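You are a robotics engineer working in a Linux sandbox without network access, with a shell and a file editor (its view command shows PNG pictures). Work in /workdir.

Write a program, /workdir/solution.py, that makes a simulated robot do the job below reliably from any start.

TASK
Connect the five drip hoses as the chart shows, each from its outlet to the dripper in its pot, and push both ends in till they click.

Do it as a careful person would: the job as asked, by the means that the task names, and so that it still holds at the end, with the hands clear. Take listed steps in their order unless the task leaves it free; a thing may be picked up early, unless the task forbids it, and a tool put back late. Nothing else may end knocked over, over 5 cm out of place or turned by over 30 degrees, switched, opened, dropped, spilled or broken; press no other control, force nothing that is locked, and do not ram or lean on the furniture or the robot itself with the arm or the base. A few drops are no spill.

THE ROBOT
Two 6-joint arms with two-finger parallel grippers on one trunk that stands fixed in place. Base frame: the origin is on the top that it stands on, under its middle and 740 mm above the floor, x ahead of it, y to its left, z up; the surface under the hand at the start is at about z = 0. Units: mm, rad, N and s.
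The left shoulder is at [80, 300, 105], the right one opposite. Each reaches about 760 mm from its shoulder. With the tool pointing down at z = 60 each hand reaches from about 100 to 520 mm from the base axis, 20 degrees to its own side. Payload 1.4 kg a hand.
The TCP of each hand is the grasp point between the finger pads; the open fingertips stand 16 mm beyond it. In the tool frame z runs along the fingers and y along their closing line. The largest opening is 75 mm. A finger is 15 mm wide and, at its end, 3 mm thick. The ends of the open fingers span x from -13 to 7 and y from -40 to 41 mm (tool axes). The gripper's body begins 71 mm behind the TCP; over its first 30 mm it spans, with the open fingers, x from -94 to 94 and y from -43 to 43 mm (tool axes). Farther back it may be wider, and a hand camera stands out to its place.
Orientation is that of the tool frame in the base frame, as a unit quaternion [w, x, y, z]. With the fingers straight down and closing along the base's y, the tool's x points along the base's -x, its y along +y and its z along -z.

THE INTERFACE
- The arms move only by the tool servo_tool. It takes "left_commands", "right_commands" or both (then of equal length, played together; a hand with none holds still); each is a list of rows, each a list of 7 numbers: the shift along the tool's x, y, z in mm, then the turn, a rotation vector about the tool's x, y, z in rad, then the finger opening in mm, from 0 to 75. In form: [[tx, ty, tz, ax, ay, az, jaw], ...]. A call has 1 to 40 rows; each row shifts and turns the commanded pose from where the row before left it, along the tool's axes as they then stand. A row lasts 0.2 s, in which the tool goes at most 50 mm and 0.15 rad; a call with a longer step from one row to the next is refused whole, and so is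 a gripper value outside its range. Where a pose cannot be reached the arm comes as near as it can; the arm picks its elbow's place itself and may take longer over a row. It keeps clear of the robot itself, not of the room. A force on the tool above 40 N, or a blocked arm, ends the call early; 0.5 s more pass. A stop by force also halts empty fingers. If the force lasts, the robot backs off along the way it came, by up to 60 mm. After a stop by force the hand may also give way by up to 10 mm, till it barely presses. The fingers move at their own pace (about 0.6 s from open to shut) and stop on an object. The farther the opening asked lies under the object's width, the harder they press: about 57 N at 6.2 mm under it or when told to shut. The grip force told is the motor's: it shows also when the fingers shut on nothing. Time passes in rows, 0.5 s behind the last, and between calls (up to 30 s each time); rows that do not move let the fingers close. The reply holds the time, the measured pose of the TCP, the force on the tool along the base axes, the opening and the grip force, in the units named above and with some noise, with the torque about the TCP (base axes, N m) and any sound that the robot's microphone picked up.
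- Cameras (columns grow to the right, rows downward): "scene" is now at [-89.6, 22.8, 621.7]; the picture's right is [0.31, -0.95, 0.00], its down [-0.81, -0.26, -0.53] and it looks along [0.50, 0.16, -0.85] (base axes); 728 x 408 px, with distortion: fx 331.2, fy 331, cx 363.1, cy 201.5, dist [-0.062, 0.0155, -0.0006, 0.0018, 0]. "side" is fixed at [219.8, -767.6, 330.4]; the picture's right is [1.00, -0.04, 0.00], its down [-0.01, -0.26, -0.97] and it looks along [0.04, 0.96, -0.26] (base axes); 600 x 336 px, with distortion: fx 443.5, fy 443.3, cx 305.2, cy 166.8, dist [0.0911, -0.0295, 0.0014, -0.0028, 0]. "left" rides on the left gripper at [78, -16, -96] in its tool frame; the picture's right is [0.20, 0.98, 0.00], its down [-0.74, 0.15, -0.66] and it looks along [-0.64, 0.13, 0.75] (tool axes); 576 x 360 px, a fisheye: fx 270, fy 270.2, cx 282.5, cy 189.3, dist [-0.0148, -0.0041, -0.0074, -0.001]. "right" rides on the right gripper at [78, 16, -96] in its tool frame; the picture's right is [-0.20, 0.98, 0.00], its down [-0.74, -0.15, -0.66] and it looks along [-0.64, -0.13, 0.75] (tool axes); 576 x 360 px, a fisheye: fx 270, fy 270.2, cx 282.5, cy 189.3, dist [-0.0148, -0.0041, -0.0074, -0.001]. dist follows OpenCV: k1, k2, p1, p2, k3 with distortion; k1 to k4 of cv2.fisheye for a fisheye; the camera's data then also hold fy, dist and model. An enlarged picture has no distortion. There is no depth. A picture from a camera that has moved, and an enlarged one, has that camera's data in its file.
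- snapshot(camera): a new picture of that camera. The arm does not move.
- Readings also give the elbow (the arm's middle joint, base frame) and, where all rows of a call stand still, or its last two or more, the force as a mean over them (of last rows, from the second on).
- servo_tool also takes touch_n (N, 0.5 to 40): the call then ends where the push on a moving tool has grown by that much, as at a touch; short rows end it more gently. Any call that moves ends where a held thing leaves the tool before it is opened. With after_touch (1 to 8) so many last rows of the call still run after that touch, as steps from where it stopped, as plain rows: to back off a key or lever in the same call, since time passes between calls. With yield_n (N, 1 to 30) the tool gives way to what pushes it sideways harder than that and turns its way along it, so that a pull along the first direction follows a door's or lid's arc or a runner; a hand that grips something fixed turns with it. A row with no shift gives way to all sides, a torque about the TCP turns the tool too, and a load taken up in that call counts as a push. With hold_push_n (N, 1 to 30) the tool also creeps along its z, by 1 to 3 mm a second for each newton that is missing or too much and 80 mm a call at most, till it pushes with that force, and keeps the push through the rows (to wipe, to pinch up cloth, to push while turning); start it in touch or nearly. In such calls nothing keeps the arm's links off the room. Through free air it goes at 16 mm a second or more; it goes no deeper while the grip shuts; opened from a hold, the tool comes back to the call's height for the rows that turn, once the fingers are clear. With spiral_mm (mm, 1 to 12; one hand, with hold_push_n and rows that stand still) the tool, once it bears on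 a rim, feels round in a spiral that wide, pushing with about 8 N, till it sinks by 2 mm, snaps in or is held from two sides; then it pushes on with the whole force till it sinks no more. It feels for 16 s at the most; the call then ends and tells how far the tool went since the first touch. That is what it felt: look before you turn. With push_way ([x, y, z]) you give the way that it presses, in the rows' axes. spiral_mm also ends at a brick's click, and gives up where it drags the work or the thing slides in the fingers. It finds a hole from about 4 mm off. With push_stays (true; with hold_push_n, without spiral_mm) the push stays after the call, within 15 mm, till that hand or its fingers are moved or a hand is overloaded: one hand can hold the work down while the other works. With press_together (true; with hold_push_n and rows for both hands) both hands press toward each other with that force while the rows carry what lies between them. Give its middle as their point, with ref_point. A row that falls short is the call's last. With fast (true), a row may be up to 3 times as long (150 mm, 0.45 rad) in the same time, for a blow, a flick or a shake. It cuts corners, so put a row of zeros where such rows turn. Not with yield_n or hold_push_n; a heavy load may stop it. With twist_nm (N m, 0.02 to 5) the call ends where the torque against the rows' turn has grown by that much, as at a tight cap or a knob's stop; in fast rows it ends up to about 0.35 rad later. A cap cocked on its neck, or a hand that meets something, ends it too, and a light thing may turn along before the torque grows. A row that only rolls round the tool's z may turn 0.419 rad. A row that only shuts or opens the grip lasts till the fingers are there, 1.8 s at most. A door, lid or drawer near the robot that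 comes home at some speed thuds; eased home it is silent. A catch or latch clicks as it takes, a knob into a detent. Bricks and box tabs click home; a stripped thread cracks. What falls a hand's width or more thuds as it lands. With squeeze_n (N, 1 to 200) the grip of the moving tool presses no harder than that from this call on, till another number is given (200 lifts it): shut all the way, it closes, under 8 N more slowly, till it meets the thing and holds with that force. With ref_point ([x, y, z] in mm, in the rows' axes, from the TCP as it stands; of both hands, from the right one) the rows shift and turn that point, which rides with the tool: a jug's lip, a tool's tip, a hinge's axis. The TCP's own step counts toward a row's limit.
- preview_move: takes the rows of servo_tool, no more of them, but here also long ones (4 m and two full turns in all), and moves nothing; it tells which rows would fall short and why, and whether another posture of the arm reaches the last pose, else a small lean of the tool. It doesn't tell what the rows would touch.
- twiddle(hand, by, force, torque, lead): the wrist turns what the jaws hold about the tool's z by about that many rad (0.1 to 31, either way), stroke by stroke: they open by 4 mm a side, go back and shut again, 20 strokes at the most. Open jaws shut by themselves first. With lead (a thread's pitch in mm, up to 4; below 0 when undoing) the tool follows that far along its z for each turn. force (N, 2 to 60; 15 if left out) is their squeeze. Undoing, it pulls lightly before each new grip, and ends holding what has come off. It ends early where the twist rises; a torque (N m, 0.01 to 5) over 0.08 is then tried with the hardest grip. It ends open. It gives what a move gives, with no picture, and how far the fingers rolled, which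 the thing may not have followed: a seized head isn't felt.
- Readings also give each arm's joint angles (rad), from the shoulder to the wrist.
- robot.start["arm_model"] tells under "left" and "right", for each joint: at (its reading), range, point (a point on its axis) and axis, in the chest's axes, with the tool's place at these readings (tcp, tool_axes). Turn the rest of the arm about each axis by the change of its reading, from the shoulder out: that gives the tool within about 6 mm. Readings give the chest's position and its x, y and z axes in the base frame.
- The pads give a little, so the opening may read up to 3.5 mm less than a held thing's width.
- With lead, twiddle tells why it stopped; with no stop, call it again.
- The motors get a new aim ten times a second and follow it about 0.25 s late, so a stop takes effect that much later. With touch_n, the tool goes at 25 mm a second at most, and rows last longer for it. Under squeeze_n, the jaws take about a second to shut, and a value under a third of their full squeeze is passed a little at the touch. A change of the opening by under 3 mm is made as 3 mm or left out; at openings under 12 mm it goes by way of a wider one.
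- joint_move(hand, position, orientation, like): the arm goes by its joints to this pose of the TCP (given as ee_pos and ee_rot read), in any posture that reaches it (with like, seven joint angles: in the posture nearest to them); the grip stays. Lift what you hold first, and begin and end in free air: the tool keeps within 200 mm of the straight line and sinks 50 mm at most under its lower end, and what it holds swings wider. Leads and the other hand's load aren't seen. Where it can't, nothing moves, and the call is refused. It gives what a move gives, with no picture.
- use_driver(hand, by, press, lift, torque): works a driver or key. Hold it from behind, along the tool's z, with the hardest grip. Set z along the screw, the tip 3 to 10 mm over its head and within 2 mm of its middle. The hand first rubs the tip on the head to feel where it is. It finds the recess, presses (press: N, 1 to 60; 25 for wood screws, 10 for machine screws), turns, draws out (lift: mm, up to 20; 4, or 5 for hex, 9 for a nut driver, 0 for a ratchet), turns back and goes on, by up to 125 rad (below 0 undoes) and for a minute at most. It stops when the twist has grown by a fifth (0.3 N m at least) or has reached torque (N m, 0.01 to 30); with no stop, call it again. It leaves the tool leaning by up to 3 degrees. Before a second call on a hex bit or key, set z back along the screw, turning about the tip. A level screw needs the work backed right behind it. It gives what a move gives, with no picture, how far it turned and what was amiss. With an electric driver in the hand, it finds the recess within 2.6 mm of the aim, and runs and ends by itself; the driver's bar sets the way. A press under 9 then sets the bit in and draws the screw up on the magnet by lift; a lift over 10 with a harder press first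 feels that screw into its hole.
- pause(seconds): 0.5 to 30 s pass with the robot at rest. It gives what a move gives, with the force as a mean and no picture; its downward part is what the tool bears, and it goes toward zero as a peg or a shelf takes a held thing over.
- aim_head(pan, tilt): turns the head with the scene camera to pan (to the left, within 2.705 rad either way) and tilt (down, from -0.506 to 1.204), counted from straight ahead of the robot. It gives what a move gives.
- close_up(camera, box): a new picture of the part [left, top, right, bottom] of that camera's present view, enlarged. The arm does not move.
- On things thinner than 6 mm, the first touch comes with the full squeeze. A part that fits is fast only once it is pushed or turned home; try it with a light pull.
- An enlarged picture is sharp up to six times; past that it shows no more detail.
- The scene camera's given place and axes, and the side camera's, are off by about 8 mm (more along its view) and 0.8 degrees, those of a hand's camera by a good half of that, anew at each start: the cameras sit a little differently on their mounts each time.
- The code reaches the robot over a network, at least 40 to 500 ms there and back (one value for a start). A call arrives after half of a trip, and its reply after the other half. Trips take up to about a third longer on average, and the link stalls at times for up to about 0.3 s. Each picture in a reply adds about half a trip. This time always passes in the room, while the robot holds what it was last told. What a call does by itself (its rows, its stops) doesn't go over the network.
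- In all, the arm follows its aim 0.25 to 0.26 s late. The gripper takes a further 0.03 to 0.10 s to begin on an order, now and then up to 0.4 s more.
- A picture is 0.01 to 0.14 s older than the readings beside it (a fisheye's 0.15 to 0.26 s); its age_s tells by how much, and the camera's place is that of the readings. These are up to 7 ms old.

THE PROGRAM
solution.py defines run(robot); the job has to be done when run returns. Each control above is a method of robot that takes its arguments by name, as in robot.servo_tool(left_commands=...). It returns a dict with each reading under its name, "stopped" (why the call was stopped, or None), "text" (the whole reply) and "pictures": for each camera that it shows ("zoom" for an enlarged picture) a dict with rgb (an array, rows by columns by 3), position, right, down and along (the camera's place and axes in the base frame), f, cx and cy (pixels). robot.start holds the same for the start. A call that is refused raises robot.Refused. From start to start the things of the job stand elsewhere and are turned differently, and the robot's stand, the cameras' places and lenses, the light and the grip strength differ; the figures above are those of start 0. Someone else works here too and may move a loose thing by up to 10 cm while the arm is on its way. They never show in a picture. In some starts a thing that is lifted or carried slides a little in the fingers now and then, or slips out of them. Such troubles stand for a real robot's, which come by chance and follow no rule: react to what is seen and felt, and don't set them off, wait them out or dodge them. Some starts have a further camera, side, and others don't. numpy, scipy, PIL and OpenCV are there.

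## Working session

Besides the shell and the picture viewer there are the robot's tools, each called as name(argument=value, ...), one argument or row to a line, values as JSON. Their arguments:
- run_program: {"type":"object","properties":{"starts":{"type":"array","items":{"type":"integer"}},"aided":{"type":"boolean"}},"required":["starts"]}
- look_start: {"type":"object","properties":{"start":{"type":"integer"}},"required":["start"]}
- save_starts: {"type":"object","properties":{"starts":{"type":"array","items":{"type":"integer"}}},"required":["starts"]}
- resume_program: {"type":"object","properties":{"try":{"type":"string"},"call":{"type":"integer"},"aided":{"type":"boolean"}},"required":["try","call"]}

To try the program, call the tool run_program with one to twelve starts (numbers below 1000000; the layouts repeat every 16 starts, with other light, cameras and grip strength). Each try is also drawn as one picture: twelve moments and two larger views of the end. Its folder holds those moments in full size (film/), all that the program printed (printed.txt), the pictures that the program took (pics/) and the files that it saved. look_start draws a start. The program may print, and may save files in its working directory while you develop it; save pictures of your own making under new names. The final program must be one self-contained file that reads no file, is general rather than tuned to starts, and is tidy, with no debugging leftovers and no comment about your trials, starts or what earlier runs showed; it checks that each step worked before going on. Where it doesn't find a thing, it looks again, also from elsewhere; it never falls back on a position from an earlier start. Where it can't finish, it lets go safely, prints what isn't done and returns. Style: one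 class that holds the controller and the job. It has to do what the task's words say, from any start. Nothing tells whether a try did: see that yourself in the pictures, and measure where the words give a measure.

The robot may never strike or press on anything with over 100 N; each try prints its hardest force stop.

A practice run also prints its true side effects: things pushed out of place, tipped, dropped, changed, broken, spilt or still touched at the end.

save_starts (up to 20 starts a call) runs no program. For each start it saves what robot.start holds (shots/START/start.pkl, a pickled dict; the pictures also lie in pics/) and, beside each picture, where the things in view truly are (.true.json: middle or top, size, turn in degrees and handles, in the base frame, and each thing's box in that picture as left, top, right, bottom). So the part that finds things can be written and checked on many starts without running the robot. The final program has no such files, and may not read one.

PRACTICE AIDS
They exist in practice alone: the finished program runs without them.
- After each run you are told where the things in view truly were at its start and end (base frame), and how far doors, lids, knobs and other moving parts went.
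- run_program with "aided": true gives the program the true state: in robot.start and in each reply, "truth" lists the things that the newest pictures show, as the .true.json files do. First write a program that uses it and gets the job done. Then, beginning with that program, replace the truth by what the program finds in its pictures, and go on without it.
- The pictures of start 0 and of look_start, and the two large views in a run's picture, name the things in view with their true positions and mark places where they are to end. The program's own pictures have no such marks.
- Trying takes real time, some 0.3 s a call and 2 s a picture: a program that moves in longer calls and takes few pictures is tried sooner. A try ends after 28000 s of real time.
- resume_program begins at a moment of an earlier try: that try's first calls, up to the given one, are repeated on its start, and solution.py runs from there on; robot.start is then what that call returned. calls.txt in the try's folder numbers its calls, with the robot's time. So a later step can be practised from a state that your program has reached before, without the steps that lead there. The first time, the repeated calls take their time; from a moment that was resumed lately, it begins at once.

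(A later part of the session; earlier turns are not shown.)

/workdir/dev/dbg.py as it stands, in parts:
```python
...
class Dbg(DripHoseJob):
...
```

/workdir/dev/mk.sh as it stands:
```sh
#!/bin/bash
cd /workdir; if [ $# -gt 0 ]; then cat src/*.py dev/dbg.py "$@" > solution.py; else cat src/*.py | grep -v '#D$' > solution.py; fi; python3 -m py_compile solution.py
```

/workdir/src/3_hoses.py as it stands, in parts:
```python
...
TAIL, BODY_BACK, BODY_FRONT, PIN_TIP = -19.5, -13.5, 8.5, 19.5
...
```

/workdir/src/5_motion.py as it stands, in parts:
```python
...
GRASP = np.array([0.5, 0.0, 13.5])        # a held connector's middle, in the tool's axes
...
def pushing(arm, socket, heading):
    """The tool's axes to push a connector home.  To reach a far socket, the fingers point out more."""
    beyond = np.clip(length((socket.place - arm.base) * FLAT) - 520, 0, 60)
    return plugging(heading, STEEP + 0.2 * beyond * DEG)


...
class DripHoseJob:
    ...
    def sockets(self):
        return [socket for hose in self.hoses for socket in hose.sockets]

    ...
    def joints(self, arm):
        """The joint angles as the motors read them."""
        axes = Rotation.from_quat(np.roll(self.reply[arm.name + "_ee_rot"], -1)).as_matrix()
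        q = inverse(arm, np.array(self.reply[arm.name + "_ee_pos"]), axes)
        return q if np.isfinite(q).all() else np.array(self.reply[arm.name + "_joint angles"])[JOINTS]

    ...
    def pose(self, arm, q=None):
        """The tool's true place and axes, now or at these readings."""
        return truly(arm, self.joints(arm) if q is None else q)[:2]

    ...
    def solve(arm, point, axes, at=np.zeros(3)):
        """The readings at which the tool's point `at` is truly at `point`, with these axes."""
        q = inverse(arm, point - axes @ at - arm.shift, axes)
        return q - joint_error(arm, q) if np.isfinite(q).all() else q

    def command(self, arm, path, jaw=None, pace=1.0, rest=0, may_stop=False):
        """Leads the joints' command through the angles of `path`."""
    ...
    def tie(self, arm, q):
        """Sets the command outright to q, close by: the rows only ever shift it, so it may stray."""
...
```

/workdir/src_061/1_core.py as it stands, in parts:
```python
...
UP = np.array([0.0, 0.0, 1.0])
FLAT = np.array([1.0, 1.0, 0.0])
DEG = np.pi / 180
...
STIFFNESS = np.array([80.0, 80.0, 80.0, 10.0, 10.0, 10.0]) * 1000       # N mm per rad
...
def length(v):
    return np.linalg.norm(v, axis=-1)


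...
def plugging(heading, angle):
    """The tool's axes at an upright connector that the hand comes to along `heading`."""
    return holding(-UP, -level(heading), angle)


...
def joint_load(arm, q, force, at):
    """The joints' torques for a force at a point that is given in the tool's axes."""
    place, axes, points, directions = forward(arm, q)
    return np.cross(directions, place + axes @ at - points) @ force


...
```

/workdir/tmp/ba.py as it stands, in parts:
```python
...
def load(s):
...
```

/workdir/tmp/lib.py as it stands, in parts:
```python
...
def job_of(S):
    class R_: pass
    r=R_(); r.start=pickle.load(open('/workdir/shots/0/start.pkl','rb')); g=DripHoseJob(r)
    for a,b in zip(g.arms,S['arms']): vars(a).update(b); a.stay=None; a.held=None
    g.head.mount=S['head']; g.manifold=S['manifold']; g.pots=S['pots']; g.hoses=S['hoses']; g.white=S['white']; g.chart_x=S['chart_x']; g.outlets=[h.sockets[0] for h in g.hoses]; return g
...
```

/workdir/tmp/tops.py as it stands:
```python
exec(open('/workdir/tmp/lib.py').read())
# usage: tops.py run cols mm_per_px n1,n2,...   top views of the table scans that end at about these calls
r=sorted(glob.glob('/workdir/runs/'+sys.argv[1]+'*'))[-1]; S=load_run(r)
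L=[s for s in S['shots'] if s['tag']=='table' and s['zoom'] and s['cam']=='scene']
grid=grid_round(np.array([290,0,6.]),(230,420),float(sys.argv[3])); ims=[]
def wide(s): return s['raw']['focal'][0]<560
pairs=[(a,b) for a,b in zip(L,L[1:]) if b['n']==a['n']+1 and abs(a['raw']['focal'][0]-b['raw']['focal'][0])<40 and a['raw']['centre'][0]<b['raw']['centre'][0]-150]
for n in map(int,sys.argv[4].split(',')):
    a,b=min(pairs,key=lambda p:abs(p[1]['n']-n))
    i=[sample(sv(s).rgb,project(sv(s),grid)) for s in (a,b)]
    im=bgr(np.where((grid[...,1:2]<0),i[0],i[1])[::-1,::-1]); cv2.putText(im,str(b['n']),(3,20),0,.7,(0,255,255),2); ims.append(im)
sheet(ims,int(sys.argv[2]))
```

```bash
cd /workdir && for r in runs/063_*; do echo "## $r"; grep -E "==|FAIL" $r/log.txt | cut -d' ' -f1,4-20 | sed 's/  */ /g; s/ 6\. *\]/]/g; s/PLUG //; s/the //' | cut -c1-64 | tr '\n' ';'; echo; done
```

```text
## runs/063_start324
[62 white left outlet 3 [181.7 110.8] -10;[107 white right purple pot [ 251.3 -325.9] 10;[143 grey right outlet 5 [ 142.4 -182.1] 10;[182 grey left MOVE [286.7 207.5] 12.0 [215. 69.5 6.;[206 grey right orange pot [216.7 71.5] 10;[241 green left MOVE [286.7 97.5] 12.0 [185. 24.5 ;[263 green right outlet 1 [184.4 27.8] 10;[298 black right outlet 2 [ 338.3 -181.2] 10;[339 black left red pot [356.6 273.5] -10;[375 brown left MOVE [370. 185.8] 12.0 [320. 144.5 6.;[400 brown right MOVE [ 376. -170.8] 5.0 [ 220. -125.5;[426 green right blue pot [ 349.7 -260.7] 10;[468 brown right outlet 4 [ 285.3 -179.8] 10;[529 brown right MOVE [330.3 115.9] 12.0 [200. 99.5 6.;[552 brown left MOVE [241.3 73.8] 12.0 [185. 54.5 ;[575 brown left MOVE [233. 32.8] 12.0 [230. 69.5 ;[599 brown right yellow pot [233.6 72.2] 20;
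## runs/063_start325
[62 white left outlet 3 [148.3 183.2] -10;[102 white right purple pot [ 197.3 -270.] 10;[146 grey left MOVE [227.3 78.5] 12.0 [215. 39.5 ;[169 grey right outlet 5 [ 268.7 -374.9] 10;[218 grey right orange pot [208.7 55.5] 10;[253 black right MOVE [337. -60.7] 5.0 [130. -95.5 6.;[280 black left MOVE [317.6 140.8] 12.0 [365. 249.5];[306 black right outlet 2 [ 246.3 -120.9] 10;[346 black left red pot [354. 249.5] -10;[386 green left MOVE [297. 106.7] 5.0 [205. 9.5 ;[398 The green hose it was not taken cleanly;[406 green left MOVE [284.3 142.2] 12.0 [185. 144.5];[428 green left outlet 1 [184. 145.8] -10;[468 green right blue pot [ 358.7 -274.8] 30;[505 brown right outlet 4 [ 264.2 -195.6] 10;[546 brown left yellow pot [324. 226.8] -10;
## runs/063_start331
[60 white left outlet 3 [208.6 218.2] -10;[108 white right purple pot [ 252.8 -219.3] 10;[148 brown left outlet 4 [326.6 201.5] -10;[186 brown right MOVE [ 319. -239.3] 12.0 [ 155. -125.5;[210 brown left yellow pot [ 151.4 -132.1] -10;[248 black right MOVE [333.3 -76.5] 12.0 [335. -50.5];[271 black right outlet 2 [332. -53.2] 10;[306 black left MOVE [375.8 376.] 12.0 [200. 324.5 6.;[332 black left red pot [184.8 326.7] -10;[370 grey left MOVE [254.3 217.6] 5.0 [175. 114.5];[395 grey left MOVE [181.6 158.5] 12.0 [245. 174.5];[420 green left outlet 1 [242.3 266.8] -10;[459 green left blue pot [ 211.3 -101.5] -10;[494 grey left outlet 5 [ 291. -212.5] -10;[529 grey left orange pot [238. 181.7] -30;
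## runs/063_start354
[60 green left MOVE [263.3 89.4] 5.0 [250. -35.5 6.;[86 black right MOVE [ 312. -114.3] 5.0 [ 235. -185.5;[105 The black hose there is no room to take it;[117 black right MOVE [ 316.6 -146.3] 5.0 [ 235. -215.5 ;[169 brown right MOVE [230. 39.5] 5.0 [130. 114.5 ;[198 brown left outlet 4 [248. 316.5] -10;[235 brown right MOVE [180.2 -68.] 12.0 [110. -95.5 6.;[258 brown right MOVE [111.2 -98.6] 12.0 [125. -50.5];[282 brown left yellow pot [128.6 -50.2] -10;[318 grey left MOVE [ 63.9 -101.] 5.0 [190. -50.5;[344 grey left outlet 5 [174.7 300.5] -10;[346 The grey hose left arm stopped: stopped in row 27 (left han;[353 grey left outlet 5 [164.6 -71.2] -10;[392 grey left orange pot [189.3 266.8] -30;[432 green right MOVE [ 293.7 -310.5] 12.0 [ 335. -365.5 ;[455 green left MOVE [276.7 77.8] 12.0 [155. 9.5 ;[482 black left outlet 2 [251.7 193.5] -10;[528 black right MOVE [ 234.9 -161.2] 5.0 [160. -35.5 ;[537 The black hose it was not taken cleanly;[545 black right MOVE [ 217. -214.1] 12.0 [ 155. -110.5;[569 black left red pot [ 158. -110.5] -10;[605 green right outlet 1 [158.6 11.5] 10;[645 green right MOVE [ 308.7 -185.5] 12.0 [155. -65.5 ;[669 green left blue pot [158.7 -67.2] -20;[712 white left outlet 3 [192.7 161.8] -10;[749 white right MOVE [ 248.5 -268.3] 12.0 [ 110. -125.5 ;[773 white left purple pot [ 113.4 -130.1] -30;
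## runs/063_start357
[62 white left outlet 3 [149.3 184.8] -10;[104 white right purple pot [ 194.8 -266.3] 10;[143 grey left MOVE [227.7 79.8] 12.0 [215. 39.5 ;[165 grey right outlet 5 [ 266.4 -373.9] 10;[208 grey right orange pot [209.4 57.8] 10;[248 black left MOVE [347.6 189.5] 5.0 [130. -95.5];[273 black right MOVE [ 332.7 -184.1] 12.0 [ 290. -305.5 ;[295 black right outlet 2 [ 65.3 -136.5] 10;[349 black right MOVE [ 283.7 -301.1] 12.0 [155. -50.5 ;[373 black left red pot [153.7 -55.5] -10;[408 green left MOVE [302. 98.8] 5.0 [220. -5.5 ;[434 green left MOVE [229. 39.5] 12.0 [170. 39.5 ;[457 green right outlet 1 [169.8 45.2] 10;[493 green right MOVE [ 369.7 -309.8] 12.0 [ 260. -170.5 ;[517 green right blue pot [ 253.7 -171.7] 30;[553 brown left outlet 4 [284.3 132.] -10;[593 brown right MOVE [ 260.5 -228.5] 12.0 [ 185. -185.5 ;[617 brown right yellow pot [ 181.5 -189.3] 40;
## runs/063_start370
[62 green left MOVE [270. 89.3] 5.0 [265. -35.5 ;[88 black right MOVE [ 318. -127.3] 5.0 [ 235. -185.5;[142 green left MOVE [281.3 84.5] 12.0 [140. -5.5 ;[169 green left outlet 1 [138.6 2.2] 0;[207 green right MOVE [ 298.3 -142.8] 12.0 [140. -50.5 ;[233 green left blue pot [142.1 -51.5] -10;[269 brown right outlet 4 [ 201. -126.8] 10;[304 brown left yellow pot [250.7 317.5] -10;[343 black right MOVE [ 243. -222.5] 12.0 [ 185. -200.5;[366 black right outlet 2 [ 179. -203.2] 10;[409 black left red pot [255.3 224.2] -10;[452 white left outlet 3 [199.3 163.] -10;[495 white right MOVE [ 252.3 -259.1] 12.0 [ 215. -215.5 ;[519 white right purple pot [ 204.6 -215.2] 10;[564 grey left MOVE [ 68. -100.] 5.0 [145. -5.5 ;[588 grey left outlet 5 [131. -37.5] -10;[630 grey left orange pot [194.4 312.8] 0;
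```

```bash
cd /workdir && awk -F'[][ ]' '$2>=553' runs/063_start357/log.txt | grep -v " 0 \[\]$" | cut -c1-150 | tail -52; echo; awk -F'[][ ]' '$2>=343 && $2<=356' runs/063_start354/log.txt | grep -v " 0 \[\]$"| cut -c1-200; python3 tmp/tops.py 063_start324 3 1.4 241,263,298,339,375,400,426,468,505,529,575,599
```

```text
[581 1022] pivoted off [-0.1  2.4  1.2] w 25.9 F [-4.5, 5.5, -2.5]
[582 1022] tilt 
[584 1027] push 16 1 0  off [-4.7  0.5 -6.1] w 11.1 F [1.2, -1.1, 15.0]
[585 1027] !! servo_tool None snap
[585 1030] push 28 2 0  off [ -6.7  -0.5 -11. ] w 11.1 F [-1.2, 1.0, 14.8]
[591 1042] digits [-0.3  0.   0. ]
[593 1042] brown 0 [(260, -228, -145, 1.09, 0)]
[593 1042] == brown right MOVE [ 260.5 -228.5    6. ] 12.0 [ 185.  -185.5    6. ] -159
[595 1049] seen [ 1.3 -1.4  0. ] -0.4 1.06 clutter 4.0
[601 1056] down off [-2.9 -0.7 -4.1] w 24.1 F [-3.0, 0.0, 5.2]
[602 1058] shut 54.1 off [-2.8 -1.  -4. ] w 11.1 F [-1.7, -0.3, 4.9]
[614 1078] digits [-0.3  0.   0. ]
[616 1078] brown 0 [(181, -189, -159, 1.03, 0)]
[617 1078] == brown right PLUG the yellow pot [ 181.5 -189.3    6. ] 40
[619 1086] seen [-1.2 -1.8  0. ] 0.0 1.05 clutter 0.0
[627 1095] down off [-0.1  0.1  1.6] w 24.1 F [1.9, 0.2, 7.3]
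[628 1097] shut 54.3 off [-1.   1.4  1.6] w 11.1 F [2.4, 1.7, 6.8]
[630 1099] pin 0 [-0.2 -0.  -0.1] [ 0.6  0.2 -1.1] 0.60
[633 1106] pin 0 [ 0.1 -0.   0. ] [-0.5 -0.2  1. ] 0.68
[633 1106] socket [ 5.1  0.5 -2.9] 0.53
[635 1108] pin 0 [-0.  0. -0.] [ 0.4  0.1 -0.7] 0.51
[635 1108] socket [-0.2  0.3  0.1] 0.45
[637 1111] lowered off [-0.9  0.4 -1.1] w 11.1 F [-2.8, -2.5, 1.4]
[638 1111] !! servo_tool stopped in row 24 (right hand): the arm was blocked; the commanded pose is now the measured one None
[639 1118] worked off [-1.   1.3 -3.3] w 11.1 F [-1.6, -0.4, 1.1]
[641 1122] pivoted off [-3.8 -1.5 -3.5] w 25.9 F [-8.6, -7.2, -3.2]
[642 1122] tilt 
[644 1125] !! servo_tool stopped in row 9 (right hand): the arm was blocked; the commanded pose is now the measured one None
[644 1128] push 16 1 0  off [-0.7  1.8 -1.5] w 11.1 F [0.8, 1.6, -0.3]
[645 1128] !! servo_tool stopped in row 16 (right hand): the arm was blocked; the commanded pose is now the measured one None
[645 1132] push 28 2 0  off [-0.5  2.5 -2.3] w 11.1 F [0.8, 1.6, 0.8]
[646 1132] !! servo_tool stopped in row 13 (right hand): the arm was blocked; the commanded pose is now the measured one None
[646 1136] push 30 4.5 0  off [ 2.3  5.1 -3.5] w 11.1 F [-0.3, 0.5, 2.1]
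[647 1136] !! servo_tool stopped in row 13 (right hand): the arm was blocked; the commanded pose is now the measured one None
[647 1139] push 30 7 0  off [ 3.9  7.5 -3.4] w 11.1 F [-2.1, 0.4, 0.6]
[648 1139] !! servo_tool stopped in row 14 (right hand): the arm was blocked; the commanded pose is now the measured one None
[648 1143] push 32 3 0  off [10.9 12.3 -3.4] w 11.1 F [-1.2, -0.4, 0.9]
[649 1143] !! servo_tool stopped in row 14 (right hand): the arm was blocked; the commanded pose is now the measured one None
[649 1146] push 33 0 0  off [17.1 17.7 -3.8] w 11.1 F [0.4, 0.6, 2.3]
[650 1146] !! servo_tool stopped in row 14 (right hand): the arm was blocked; the commanded pose is now the measured one snap
[650 1150] push 34 -2.5 0  off [23.9 23.3 -7.2] w 11.1 F [0.4, 1.1, 2.1]
[654 1160] NOTE stray [ 0.3  0.2 -0.3  0.2  0.3  0.1] 33.68121337872133
[657 1162] ring outlet 1 -0.02
[658 1162] ring the blue pot 0.17
[659 1162] ring outlet 2 0.09
[660 1162] ring the red pot 0.25
[661 1162] ring outlet 3 0.03
[662 1162] ring the purple pot 0.18
[663 1162] ring outlet 4 0.20
[664 1162] ring the yellow pot 0.30
[665 1162] ring outlet 5 0.02
[666 1162] ring the orange pot 0.09

[344 564] green 25 [(293, -310, -113, 1.13, 0), (278, 80, 56, 1.08, 7)]
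[344 564] black 10 [(208, -244, -125, 1.06, 0), (251, 193, 90, 1.03, 0)]
[344 564] white 59 [(192, 164, 92, 1.01, 0), (245, -281, -85, 0.93, 0)]
[344 564] grey 0 [(164, -71, -145, 0.96, 0), (174, 300, 71, 0.92, 0)]
[344 564] == grey left PLUG outlet 5 [174.7 300.5   6. ] -10
[345 564] !! servo_tool stopped in row 27 (left hand): the arm was blocked (arm near the robot's body); the commanded pose is now the measured one None
[346 582] FAIL The grey hose the left arm stopped: stopped in row 27 (left hand): the arm was blocked (arm near the robot's body); the commanded pose is now the measured one
[351 587] digits [-0.  0.  0.]
[353 587] green 26 [(293, -310, -113, 1.13, 0), (278, 80, 56, 1.1, 7)]
[353 587] black 10 [(208, -244, -125, 1.05, 0), (251, 194, 90, 1.02, 0)]
[353 587] white 61 [(192, 164, 92, 1.01, 0), (245, -281, -85, 0.93, 0)]
[353 587] grey 0 [(164, -71, -145, 0.96, 0), (175, 301, 71, 0.92, 0)]
[353 587] == grey left PLUG outlet 5 [164.6 -71.2   6. ] -10
[355 596] seen [-0.7 -0.2  0. ] -0.5 0.84 clutter 0.0
```

View /workdir/tmp/a.png

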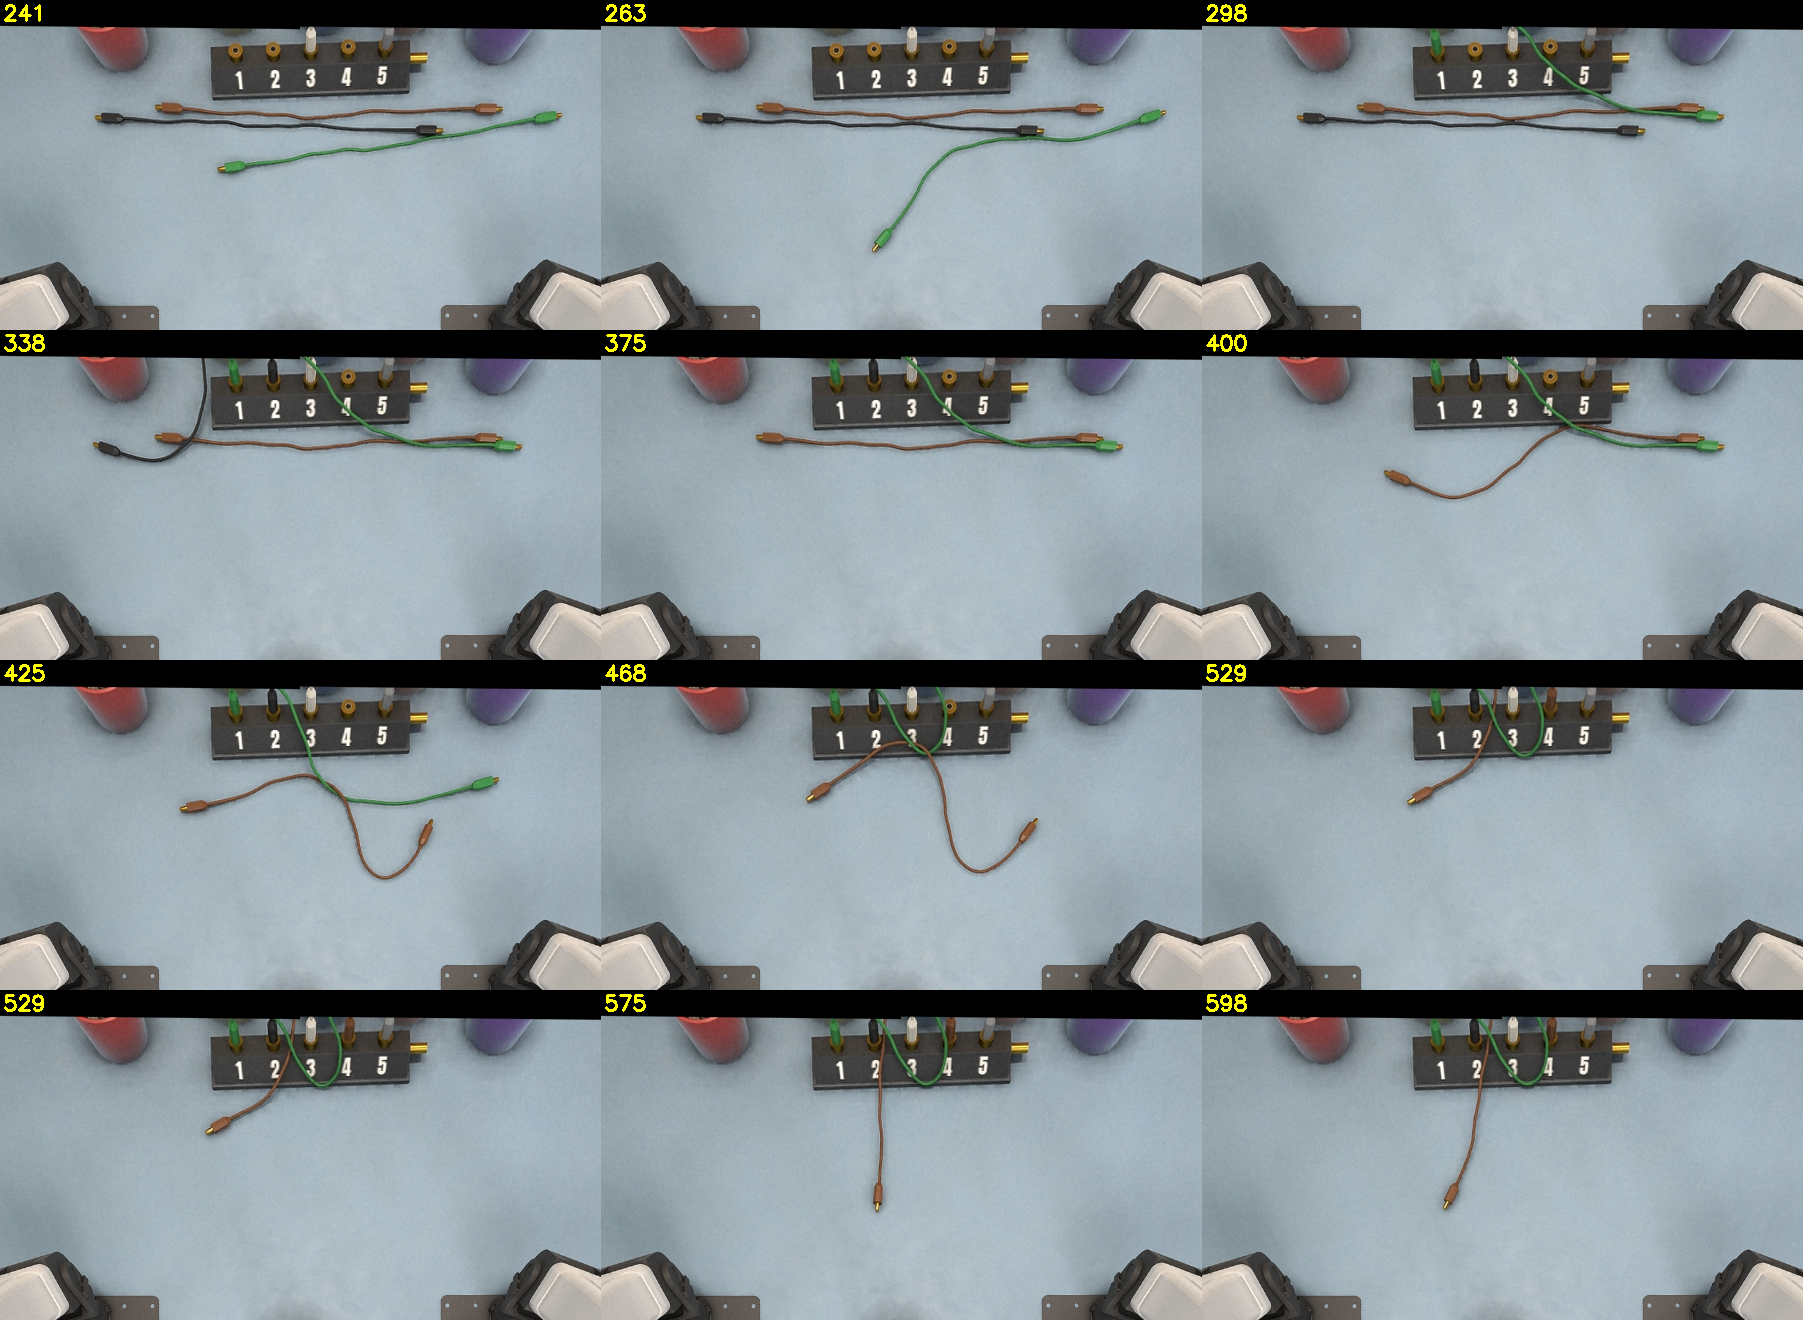

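```bash
cd /workdir && cat > tmp/t30.py <<'EOF'
exec(open('/workdir/tmp/lib.py').read())
import re
rows=[]
for r in sorted(glob.glob('/workdir/runs/05[5-9]_*')+glob.glob('/workdir/runs/06[0-9]_*')):
    try: S=pickle.load(open(r+'/state.pkl','rb'))
    except Exception: continue
    g=job_of(S); socks={s.name:s for s in g.sockets()}; cur=None
    for l in open(r+'/log.txt'):
        m=re.match(r'\[(\d+) \d+\] == (\w+) (\w+) (PLUG (.*?) (\[.*?\]|None) (-?\d+)|MOVE)',l)
        if m:
            cur=None
            if m[5]:
                arm=g.arms[m[3]=='right']; s=socks[m[5]]; h=int(m[7])*DEG
                q=g.solve(arm,s.place+PIN_TIP*UP,plugging(h,(38 if '061_' in r else 28)*DEG) if r<'/workdir/runs/062' else pushing(arm,s,h),GRASP)
                cur=dict(run=os.path.basename(r),n=int(m[1]),sock=m[5],d=length((s.place-arm.base)*FLAT),h=int(m[7]),q=q,offs=[],blocked=0,snap=0,arm=m[3]); rows.append(cur)
        elif cur:
            m=re.search(r'\] push .*off \[(.*?)\]',l)
            if m: cur['offs'].append(np.array(m[1].split(),float))
            cur['blocked']+='blocked' in l; cur['snap']+='snap' in l
rows=[r for r in rows if r['offs']]
for lo in range(240,600,20):
    R=[r for r in rows if lo<=r['d']<lo+20]
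    if R: print(lo,len(R),'pushes %.1f'%np.mean([len(r['offs']) for r in R]),'blocked %.1f'%np.mean([r['blocked'] for r in R]),'nosnap',sum(not r['snap'] for r in R),'drift med/max',*np.percentile([max(length(o[:2]) for o in r['offs']) for r in R],[50,100]).round(1),'q3',np.round([min(r['q'][2] for r in R),max(r['q'][2] for r in R)],2))
for r in sorted(rows,key=lambda r:-r['d'])[:14]: print(r['run'],r['n'],r['sock'],r['arm'],round(r['d']),r['h'],r['q'],len(r['offs']),r['blocked'],r['offs'][-1])
print(g.arms[0].limits.T)
EOF
python3 tmp/t30.py; sed -n 60,145p src/1_core.py
```

```text
240 3 pushes 3.3 blocked 0.0 nosnap 0 drift med/max 4.4 4.5 q3 [2.09 2.09]
280 3 pushes 4.3 blocked 0.0 nosnap 0 drift med/max 5.0 6.6 q3 [1.98 2.2 ]
300 17 pushes 3.6 blocked 0.0 nosnap 0 drift med/max 5.9 8.5 q3 [1.95 2.21]
320 16 pushes 5.2 blocked 0.0 nosnap 1 drift med/max 4.5 8.9 q3 [1.9  2.14]
340 37 pushes 3.5 blocked 0.0 nosnap 0 drift med/max 4.9 8.9 q3 [1.78 2.27]
360 24 pushes 5.0 blocked 0.0 nosnap 0 drift med/max 6.0 18.6 q3 [1.76 2.18]
380 56 pushes 3.2 blocked 0.0 nosnap 0 drift med/max 4.7 11.8 q3 [1.6  2.06]
400 65 pushes 3.0 blocked 0.0 nosnap 0 drift med/max 4.4 9.4 q3 [1.49 1.9 ]
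420 49 pushes 3.6 blocked 0.0 nosnap 0 drift med/max 4.8 8.2 q3 [1.42 1.92]
440 56 pushes 3.4 blocked 0.0 nosnap 0 drift med/max 5.1 10.3 q3 [1.21 1.71]
460 48 pushes 2.7 blocked 0.0 nosnap 0 drift med/max 4.5 10.4 q3 [0.99 1.6 ]
480 49 pushes 2.7 blocked 0.0 nosnap 0 drift med/max 4.7 8.6 q3 [1.  1.5]
500 39 pushes 2.9 blocked 0.6 nosnap 0 drift med/max 5.0 10.9 q3 [0.78 1.35]
520 35 pushes 2.9 blocked 0.5 nosnap 0 drift med/max 5.0 10.8 q3 [0.56 1.15]
540 18 pushes 2.3 blocked 0.4 nosnap 0 drift med/max 5.7 6.8 q3 [0.62 0.97]
580 4 pushes 3.2 blocked 2.5 nosnap 0 drift med/max 6.7 33.4 q3 [0.62 0.76]
063_start324 599 the yellow pot right 592 20 [0.76 0.89 0.62 0.98 1.79 0.37] 2 2 [-0.   3.1 -6.1]
062_start337 99 the yellow pot right 590 20 [0.8  0.86 0.67 0.9  1.85 0.39] 2 0 [ -6.7   0.8 -14.7]
063_start357 617 the yellow pot right 590 40 [0.71 0.83 0.76 0.86 1.55 0.  ] 7 8 [23.9 23.3 -7.2]
063_start354 773 the purple pot left 582 -30 [1.03 0.83 0.71 0.9  1.87 0.43] 2 0 [ -6.6   1.1 -15.3]
057_start262 145 outlet 5 left 560 -40 [0.86 0.93 0.69 1.04 1.65 0.13] 2 1 [ -3.7   2.7 -11.9]
060_start310 141 outlet 5 left 557 -40 [0.85 0.93 0.7  1.04 1.65 0.13] 2 1 [ -3.6   3.  -11.7]
058_start280 418 outlet 1 right 556 20 [0.92 0.95 0.66 1.11 1.84 0.48] 2 0 [ -6.   -0.4 -10. ]
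060_start312 475 outlet 1 right 552 20 [0.92 0.94 0.66 1.11 1.84 0.48] 2 0 [ -5.8  -0.7 -11.9]
063_start331 271 outlet 2 right 552 10 [0.95 0.83 0.9  0.91 1.94 0.68] 2 0 [ -5.7   0.3 -12.3]
055_start264 371 outlet 1 right 552 20 [0.92 0.94 0.66 1.11 1.84 0.48] 2 0 [ -5.   -0.7 -10.6]
062_start341 379 the blue pot left 552 -10 [0.71 0.78 0.79 1.04 1.91 0.45] 2 0 [ -6.   -1.4 -10.3]
060_start315 229 outlet 2 right 550 20 [0.91 0.91 0.72 1.04 1.79 0.51] 2 0 [ -5.6   0.3 -12.9]
056_start267 244 outlet 2 right 549 20 [0.91 0.9  0.74 1.02 1.79 0.5 ] 2 0 [ -4.9  -0.4 -12.3]
057_start265 500 outlet 5 left 549 -20 [0.91 0.9  0.74 1.04 1.84 0.46] 2 0 [ -5.9  -0.2 -11.5]
[[-2.58 -1.54  0.03 -1.54  0.03 -2.06]
 [ 3.02  2.06  3.05  1.54  3.11  2.06]]
    z = unit(z)
    x = unit(x - z * (x @ z))
    return np.column_stack([x, np.cross(z, x), z])


def holding(pin, front, angle):
    """The tool's axes when a pin points along `pin`, at `angle` to the fingers.

    The hand and its camera lie toward `front`, which is square to the pin.
    """
    return axes_from(np.cos(angle) * pin - np.sin(angle) * front,
                     np.sin(angle) * pin + np.cos(angle) * front)


def picking(azimuth, angle):
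    """The tool's axes over a lying connector whose pin points to `azimuth`."""
    return holding(level(azimuth), UP, angle)


def plugging(heading, angle):
    """The tool's axes at an upright connector that the hand comes to along `heading`."""
    return holding(-UP, -level(heading), angle)


def forward(arm, q):
    """The tool's place and axes, and a point on and the direction of each joint's axis."""
    steps = [(0, 0, 0), (SHOULDER[0], 0, SHOULDER[1]), (0, 0, UPPER_ARM),
             (FOREARM[0], 0, FOREARM[1]), (0, 0, -WRIST), (0, 0, 0)]
    own = np.array([(0, 0, -arm.side), (0, 1, 0), (0, 1, 0), (0, 1, 0),
                    (arm.side, 0, 0), (0, 0, arm.side)], float)
    angles = q - np.array([0, 0, 1, 1, 1, 0]) * np.pi / 2
    place, axes, points, directions = arm.base, np.eye(3), [], []
    for step, axis, angle in zip(steps, own, angles):
        place = place + axes @ step
        points.append(place)
        directions.append(axes @ axis)
        axes = axes @ turn(axis * angle)
    axes = axes * [-1, 1, -1]
    return place - axes @ WRIST_IN_TOOL, axes, np.array(points), np.array(directions)


def inverse(arm, place, axes):
    """The joint angles for a pose of the tool; not finite where it is out of reach."""
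    wrist = place + axes @ WRIST_IN_TOOL - arm.base
    swing = azimuth_of(wrist)
    m = turn(-swing * UP) @ (axes * [-1, 1, -1])
    pitch, yaw = np.arctan2(m[0, 2], m[2, 2]), -np.arcsin(np.clip(m[1, 2], -1, 1))
    out = np.hypot(*wrist[:2]) - SHOULDER[0] + WRIST * np.sin(pitch)
    up = wrist[2] - SHOULDER[1] + WRIST * np.cos(pitch)
    forearm = np.hypot(*FOREARM)
    cosine = (out ** 2 + up ** 2 - UPPER_ARM ** 2 - forearm ** 2) / (2 * UPPER_ARM * forearm)
    if abs(cosine) > 1:
        return np.full(6, np.nan)
    bend = np.arccos(cosine)
    lift = np.arctan2(out, up) - np.arctan2(forearm * np.sin(bend), UPPER_ARM + forearm * cosine)
    elbow = bend - np.arctan2(*FOREARM) + np.pi / 2
    return np.array([-arm.side * swing, lift, elbow, pitch - lift - elbow + np.pi,
                     arm.side * yaw + np.pi / 2, arm.side * np.arctan2(m[1, 0], m[1, 1])])


def joint_room(arm, q):
    """How far the joints are from their limits and from a stretched elbow; -1 if out of reach."""
    if not np.isfinite(q).all():
        return -1.0
    bend = q[2] + np.arctan2(*FOREARM) - np.pi / 2
    return min((q - arm.limits[:, 0]).min(), (arm.limits[:, 1] - q).min(), 0.43 * bend ** 2)


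def joint_load(arm, q, force, at):
    """The joints' torques for a force at a point that is given in the tool's axes."""
    place, axes, points, directions = forward(arm, q)
    return np.cross(directions, place + axes @ at - points) @ force


def joint_error(arm, q):
    """By how much the joints truly stand off their readings: a bias, and a sag under the hand."""
    moment = joint_load(arm, q, -UP, np.array([-30.0, 0.0, -100.0])) / 100
    return arm.bias + arm.sag * moment


def truly(arm, q):
    """What `forward` gives, for where the arm truly is at these readings."""
    place, axes, points, directions = forward(arm, q + joint_error(arm, q))
    return place + arm.shift, axes, points + arm.shift, directions
```

```bash
cd /workdir && ls runs/063_start357 runs/063_start357/film; grep -n "^63[0-9]\|^64[0-9]\|^65[0-5]" runs/063_start357/calls.txt | cut -c1-200 | head -30; python3 tmp/show.py 063_start357 3 600 set,pivot,end -4:; sed -n 1,30p src/1_core.py
```

```text
runs/063_start357:
calls.txt
film
film.png
log.txt
pics
printed.txt
solution.py
state.pkl

runs/063_start357/film:
00_0s.png
01_37s.png
02_82s.png
03_131s.png
04_190s.png
05_270s.png
06_383s.png
07_535s.png
08_736s.png
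09_864s.png
10_1011s.png
11_1168s.png
630:630 1099.4 s close_up
631:631 1104.0 s servo_tool
632:632 1105.5 s servo_tool
633:633 1105.9 s close_up
634:634 1108.1 s servo_tool
635:635 1108.4 s close_up
636:636 1109.6 s servo_tool
637:637 1111.3 s servo_tool
638:638 1117.4 s servo_tool
639:639 1118.5 s servo_tool
640:640 1120.1 s servo_tool
641:641 1122.3 s servo_tool
642:642 1122.7 s close_up
643:643 1124.8 s servo_tool
644:644 1127.9 s servo_tool
645:645 1132.5 s servo_tool
646:646 1135.8 s servo_tool
647:647 1139.2 s servo_tool
648:648 1142.8 s servo_tool
649:649 1146.3 s servo_tool
650:650 1149.9 s servo_tool
651:651 1150.9 s servo_tool
652:652 1152.6 s servo_tool
653:653 1155.4 s servo_tool
654:654 1160.2 s servo_tool
655:655 1161.5 s joint_move
"""Connects five drip hoses, each from its outlet on the manifold to the dripper in its pot.

The chart is read with the head camera, and the arms and cameras are calibrated on the manifold's
digits and the chart's icons.  Each hose end is then picked up with a leaning hand, set upright
into its socket under the hand camera, gripped again from above and pushed till it clicks.
Lengths are in mm and angles in rad; places are in the base frame unless a name says otherwise.
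"""
import itertools
from types import SimpleNamespace as Bag

import cv2
import numpy as np
from scipy.optimize import least_squares
from scipy.sparse import diags
from scipy.sparse.csgraph import dijkstra
from scipy.spatial.transform import Rotation

UP = np.array([0.0, 0.0, 1.0])
FLAT = np.array([1.0, 1.0, 0.0])
DEG = np.pi / 180
CUBE = np.array(list(itertools.product((-1.0, 1.0), repeat=3)))

# The arms.
JOINTS = [0, 1, 3, 4, 5, 6]                              # the readings that belong to real joints
SHOULDER, UPPER_ARM, FOREARM, WRIST = (20.0, 41.0), 264.0, (245.0, 60.0), 74.0
WRIST_IN_TOOL = np.array([-44.0, 0.0, -166.3])
STIFFNESS = np.array([80.0, 80.0, 80.0, 10.0, 10.0, 10.0]) * 1000       # N mm per rad
FINGER_TIP = np.array([6.0, 1.5, 15.0])                  # the end as the camera sees it, when shut
FRICTION = np.array([5.0, 9.0, 9.0, 10.0, 8.0, 7.0]) / 1000             # a joint's lag in rad
```

View /workdir/tmp/a.png

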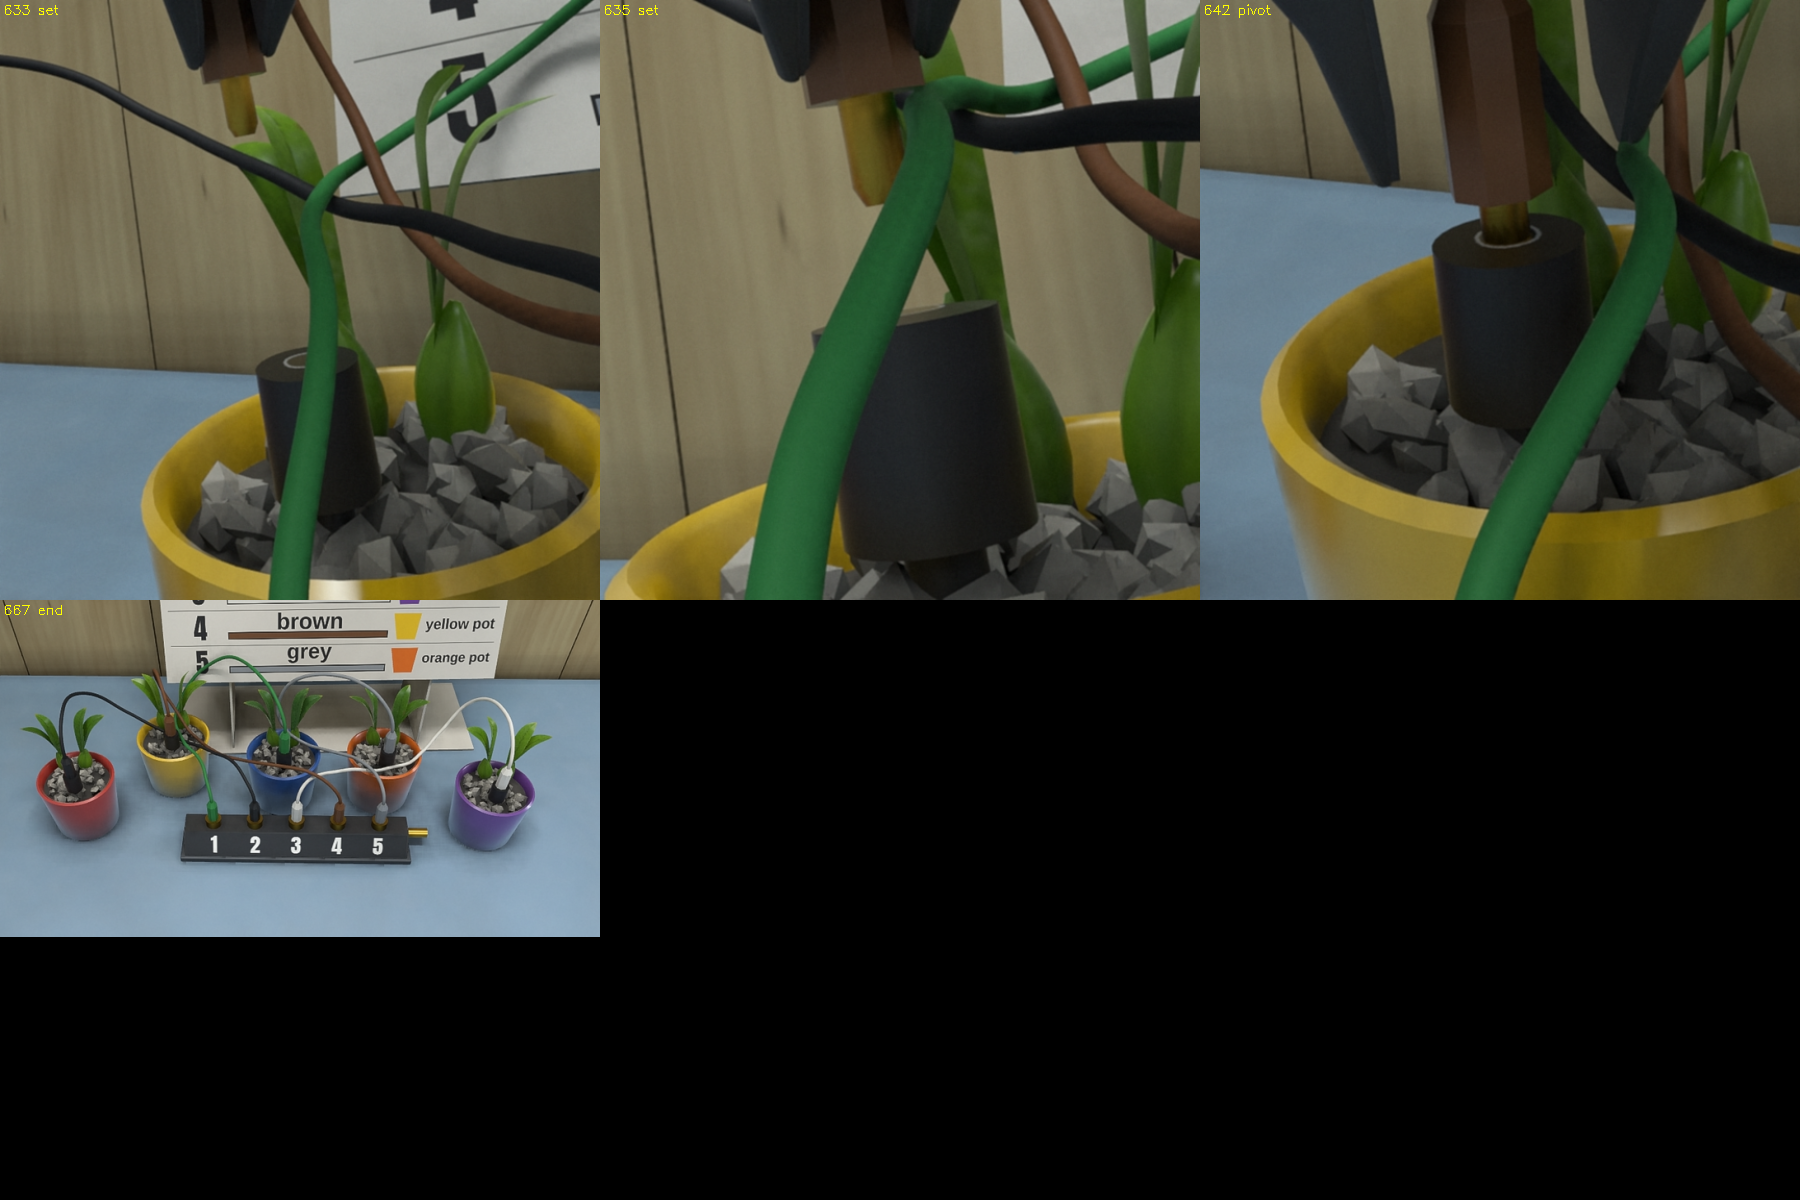

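```bash
cd /workdir && cat dev/x7.py; cat > dev/x17.py <<'EOF'
def run(robot):
    g=Dbg(robot); np.set_printoptions(precision=3,suppress=True,linewidth=170)
    S=pickle.load(open('/workdir/runs/063_start357/state.pkl','rb'))
    for a,b in zip(g.arms,S['arms']): vars(a).update({k:b[k] for k in ('shift','bias','sag','mount','eye','gaze')})
    arm=g.arms[1]; arm.jaw=0; arm.command=g.joints(arm)
    g.tie(arm,g.joints(arm))
    place,axes=g.pose(arm); mouth=place+axes@GRASP-PIN_TIP*UP; at=(mouth-place)@axes; q=g.solve(arm,mouth,axes,at); q0=g.joints(arm)
    print('q',q,'read',g.reply['right_joint angles'])
    for force in (4,8,12,16,20,16,8,0,24,28,0):
        goal=q+joint_load(arm,q,-force*UP,at)/STIFFNESS
        g.command(arm,[goal],pace=.6,rest=2,may_stop=True)
        p,R=g.pose(arm)
        print(force,'lag',goal-q,'moved',g.joints(arm)-q0,'off',(p+R@at-mouth).round(1),'F',g.reply['right_wrist_force'],g.reply['right_ft_torque'],(g.reply['stopped'] or '')[:60],g.reply.get('heard'))
    print(g.reply['text'][:600])
EOF
dev/mk.sh dev/x17.py
```

```text
def run(robot):
    g=Dbg(robot)
    try: g.run()
    except Exception: g.say(traceback.format_exc()); print(traceback.format_exc()[-300:])
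    g.dump()
```

resume_program(
  try="063_start357",
  call=643,
  aided=true,
)

```text
start 357: the program ran to its end; ended at 1151 s after 12 calls; force stops 0; side effects: dl brown hose b is still touched; dl green hose is still touched; dl brown hose is still touched; picture: runs/064_start357/film.png
truly, at the start (base frame, mm): green drip hose middle [331.0, -76.0, 3.0]; green hose connector middle [293.0, 147.0, 6.0], turned -89.0 degrees; green hose connector middle [369.0, -299.0, 6.0], turned -169.0 degrees; black drip hose middle [343.0, 46.0, 3.0]; black hose connector middle [352.0, 272.0, 6.0], turned 179.0 degrees; black hose connector middle [333.0, -180.0, 6.0], turned -168.0 degrees; white drip hose middle [172.0, -40.0, 3.0]; white hose connector middle [146.0, 185.0, 6.0], turned -174.0 degrees; white hose connector middle [198.0, -265.0, 6.0], turned -174.0 degrees; brown drip hose middle [290.0, 28.0, 3.0]; brown hose connector middle [319.0, 253.0, 6.0], turned 172.0 degrees; brown hose connector middle [261.0, -196.0, 6.0], turned 172.0 degrees; grey drip hose middle [246.0, -145.0, 3.0]; grey hose connector middle [225.0, 80.0, 6.0], turned -175.0 degrees; grey hose connector middle [267.0, -371.0, 6.0], turned -176.0 degrees; purple orchid pot middle [459.0, -275.0, 74.0], turned -100.0 degrees
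truly, at the end (base frame, mm): green drip hose middle [535.0, 47.0, 129.0]; green hose connector middle [434.0, 60.0, 53.0], turned 11.0 degrees; green hose connector middle [494.0, -25.0, 108.0], turned -149.0 degrees; black drip hose middle [500.0, 131.0, 138.0]; black hose connector middle [434.0, 10.0, 53.0], turned 12.0 degrees; black hose connector middle [450.0, 221.0, 107.0], turned 170.0 degrees; white drip hose middle [486.0, -183.0, 114.0]; white hose connector middle [434.0, -40.0, 54.0], turned -10.0 degrees; white hose connector middle [439.0, -271.0, 107.0], turned -169.0 degrees; brown drip hose middle [500.0, 43.0, 111.0]; brown hose connector middle [433.0, -90.0, 53.0], turned -11.0 degrees; brown hose connector middle [498.0, 93.0, 107.0], turned -138.0 degrees; grey drip hose middle [508.0, -84.0, 128.0]; grey hose connector middle [497.0, -150.0, 107.0], turned 12.0 degrees; grey hose connector middle [433.0, -140.0, 53.0], turned -169.0 degrees; yellow orchid pot middle [519.0, 93.0, 74.0], turned -86.0 degrees
056  0.037  0.099  0.003 -0.001] moved [-0.    -0.001  0.007  0.001  0.001 -0.003] off [-0.8 -1.3 -2.2] F [0.5, 0.9, 8.9] [-0.01, -0.03, -0.03]  None
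12 lag [ 0.     0.085  0.055  0.149  0.004 -0.001] moved [ 0.     0.002  0.007  0.006  0.003 -0.003] off [-1.8 -2.2 -4.5] F [-0.3, 0.7, 11.6] [0.02, -0.1, -0.01]  None
16 lag [ 0.     0.113  0.074  0.198  0.006 -0.002] moved [ 0.001 -0.007  0.019 -0.016 -0.003 -0.001] off [-0.4  0.9 -1.4] F [2.2, 2.8, 0.8] [0.04, -0.05, 0.01] stopped in row 4 (right hand): the arm was blocked; the comm None
20 lag [ 0.     0.141  0.092  0.248  0.007 -0.002] moved [ 0.002 -0.005  0.02  -0.018 -0.002  0.   ] off [-0.6  1.7 -2.2] F [3.3, 4.3, 1.5] [0.02, 0.01, 0.01] stopped in row 9 (right hand): the arm was blocked; the comm None
16 lag [ 0.     0.113  0.074  0.198  0.006 -0.002] moved [ 0.003 -0.017  0.046 -0.042 -0.004 -0.   ] off [-0.2  2.7 -2.2] F [1.2, 1.0, 1.4] [0.05, 0.0, 0.0] stopped in row 8 (right hand): the arm was blocked; the comm None
8 lag [ 0.     0.056  0.037  0.099  0.003 -0.001] moved [ 0.001 -0.014  0.044 -0.033 -0.001 -0.001] off [-0.8  0.5 -4.5] F [-2.6, -0.4, 6.3] [0.14, -0.17, 0.01]  None
0 lag [0. 0. 0. 0. 0. 0.] moved [ 0.001  0.002  0.001 -0.001 -0.003  0.   ] off [-0.9  0.9 -1.9] F [-3.0, -2.6, -0.8] [0.09, -0.03, 0.01]  None
24 lag [ 0.     0.169  0.111  0.297  0.008 -0.002] moved [ 0.003  0.003  0.016 -0.021 -0.003  0.001] off [ 0.   3.  -5.1] F [2.8, 2.0, 1.8] [0.02, 0.02, -0.01] stopped in row 10 (right hand): the arm was blocked; the com None
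28 lag [ 0.     0.197  0.129  0.347  0.01  -0.003] moved [ 0.003 -0.003  0.043 -0.055 -0.003 -0.   ] off [ 2.2  5.  -7.4] F [0.8, 1.3, 2.5] [-0.02, 0.1, -0.03] stopped in row 12 (right hand): the arm was blocked; the com snap
0 lag [0. 0. 0. 0. 0. 0.] moved [ 0.001 -0.001  0.026 -0.019 -0.003 -0.004] off [-1.   0.6 -6.8] F [-3.8, -2.4, 0.2] [0.05, -0.05, -0.01]  None
t: 1151.0
left_ee_pos: [236.4, 364.7, 406.1]
left_ee_rot: [0.511, -0.152, 0.841, 0.091]
left_wrist_force: [-0.9, -0.1, 0.1]
left_mean force: [0.04, 0.27, 0.33]
left_ft_torque: [-0.01, -0.01, -0.02]
left_grip_width: 25.9
left_grasp_force: 0.0
left_joint angles: [-0.353, -0.548, 0.0, 1.25, 1.349, 1.571, 0.003]
left_elbow: [-49.9, 259.2, 330.1]
right_ee_pos: [494.1, 78.7, 118.1]
right_ee_rot: [0.304, -0.336, 0.883, 0.125]
right_wrist_force: [-3.8, -2.4, 0.2]
right_mean force: [-4.31, -3.11, -0.16]
right_ft_torque: [0.05, -0.05, -0.01]
right_grip_width: 11.1
right_grasp_force: 54.0
right_joint ang
```

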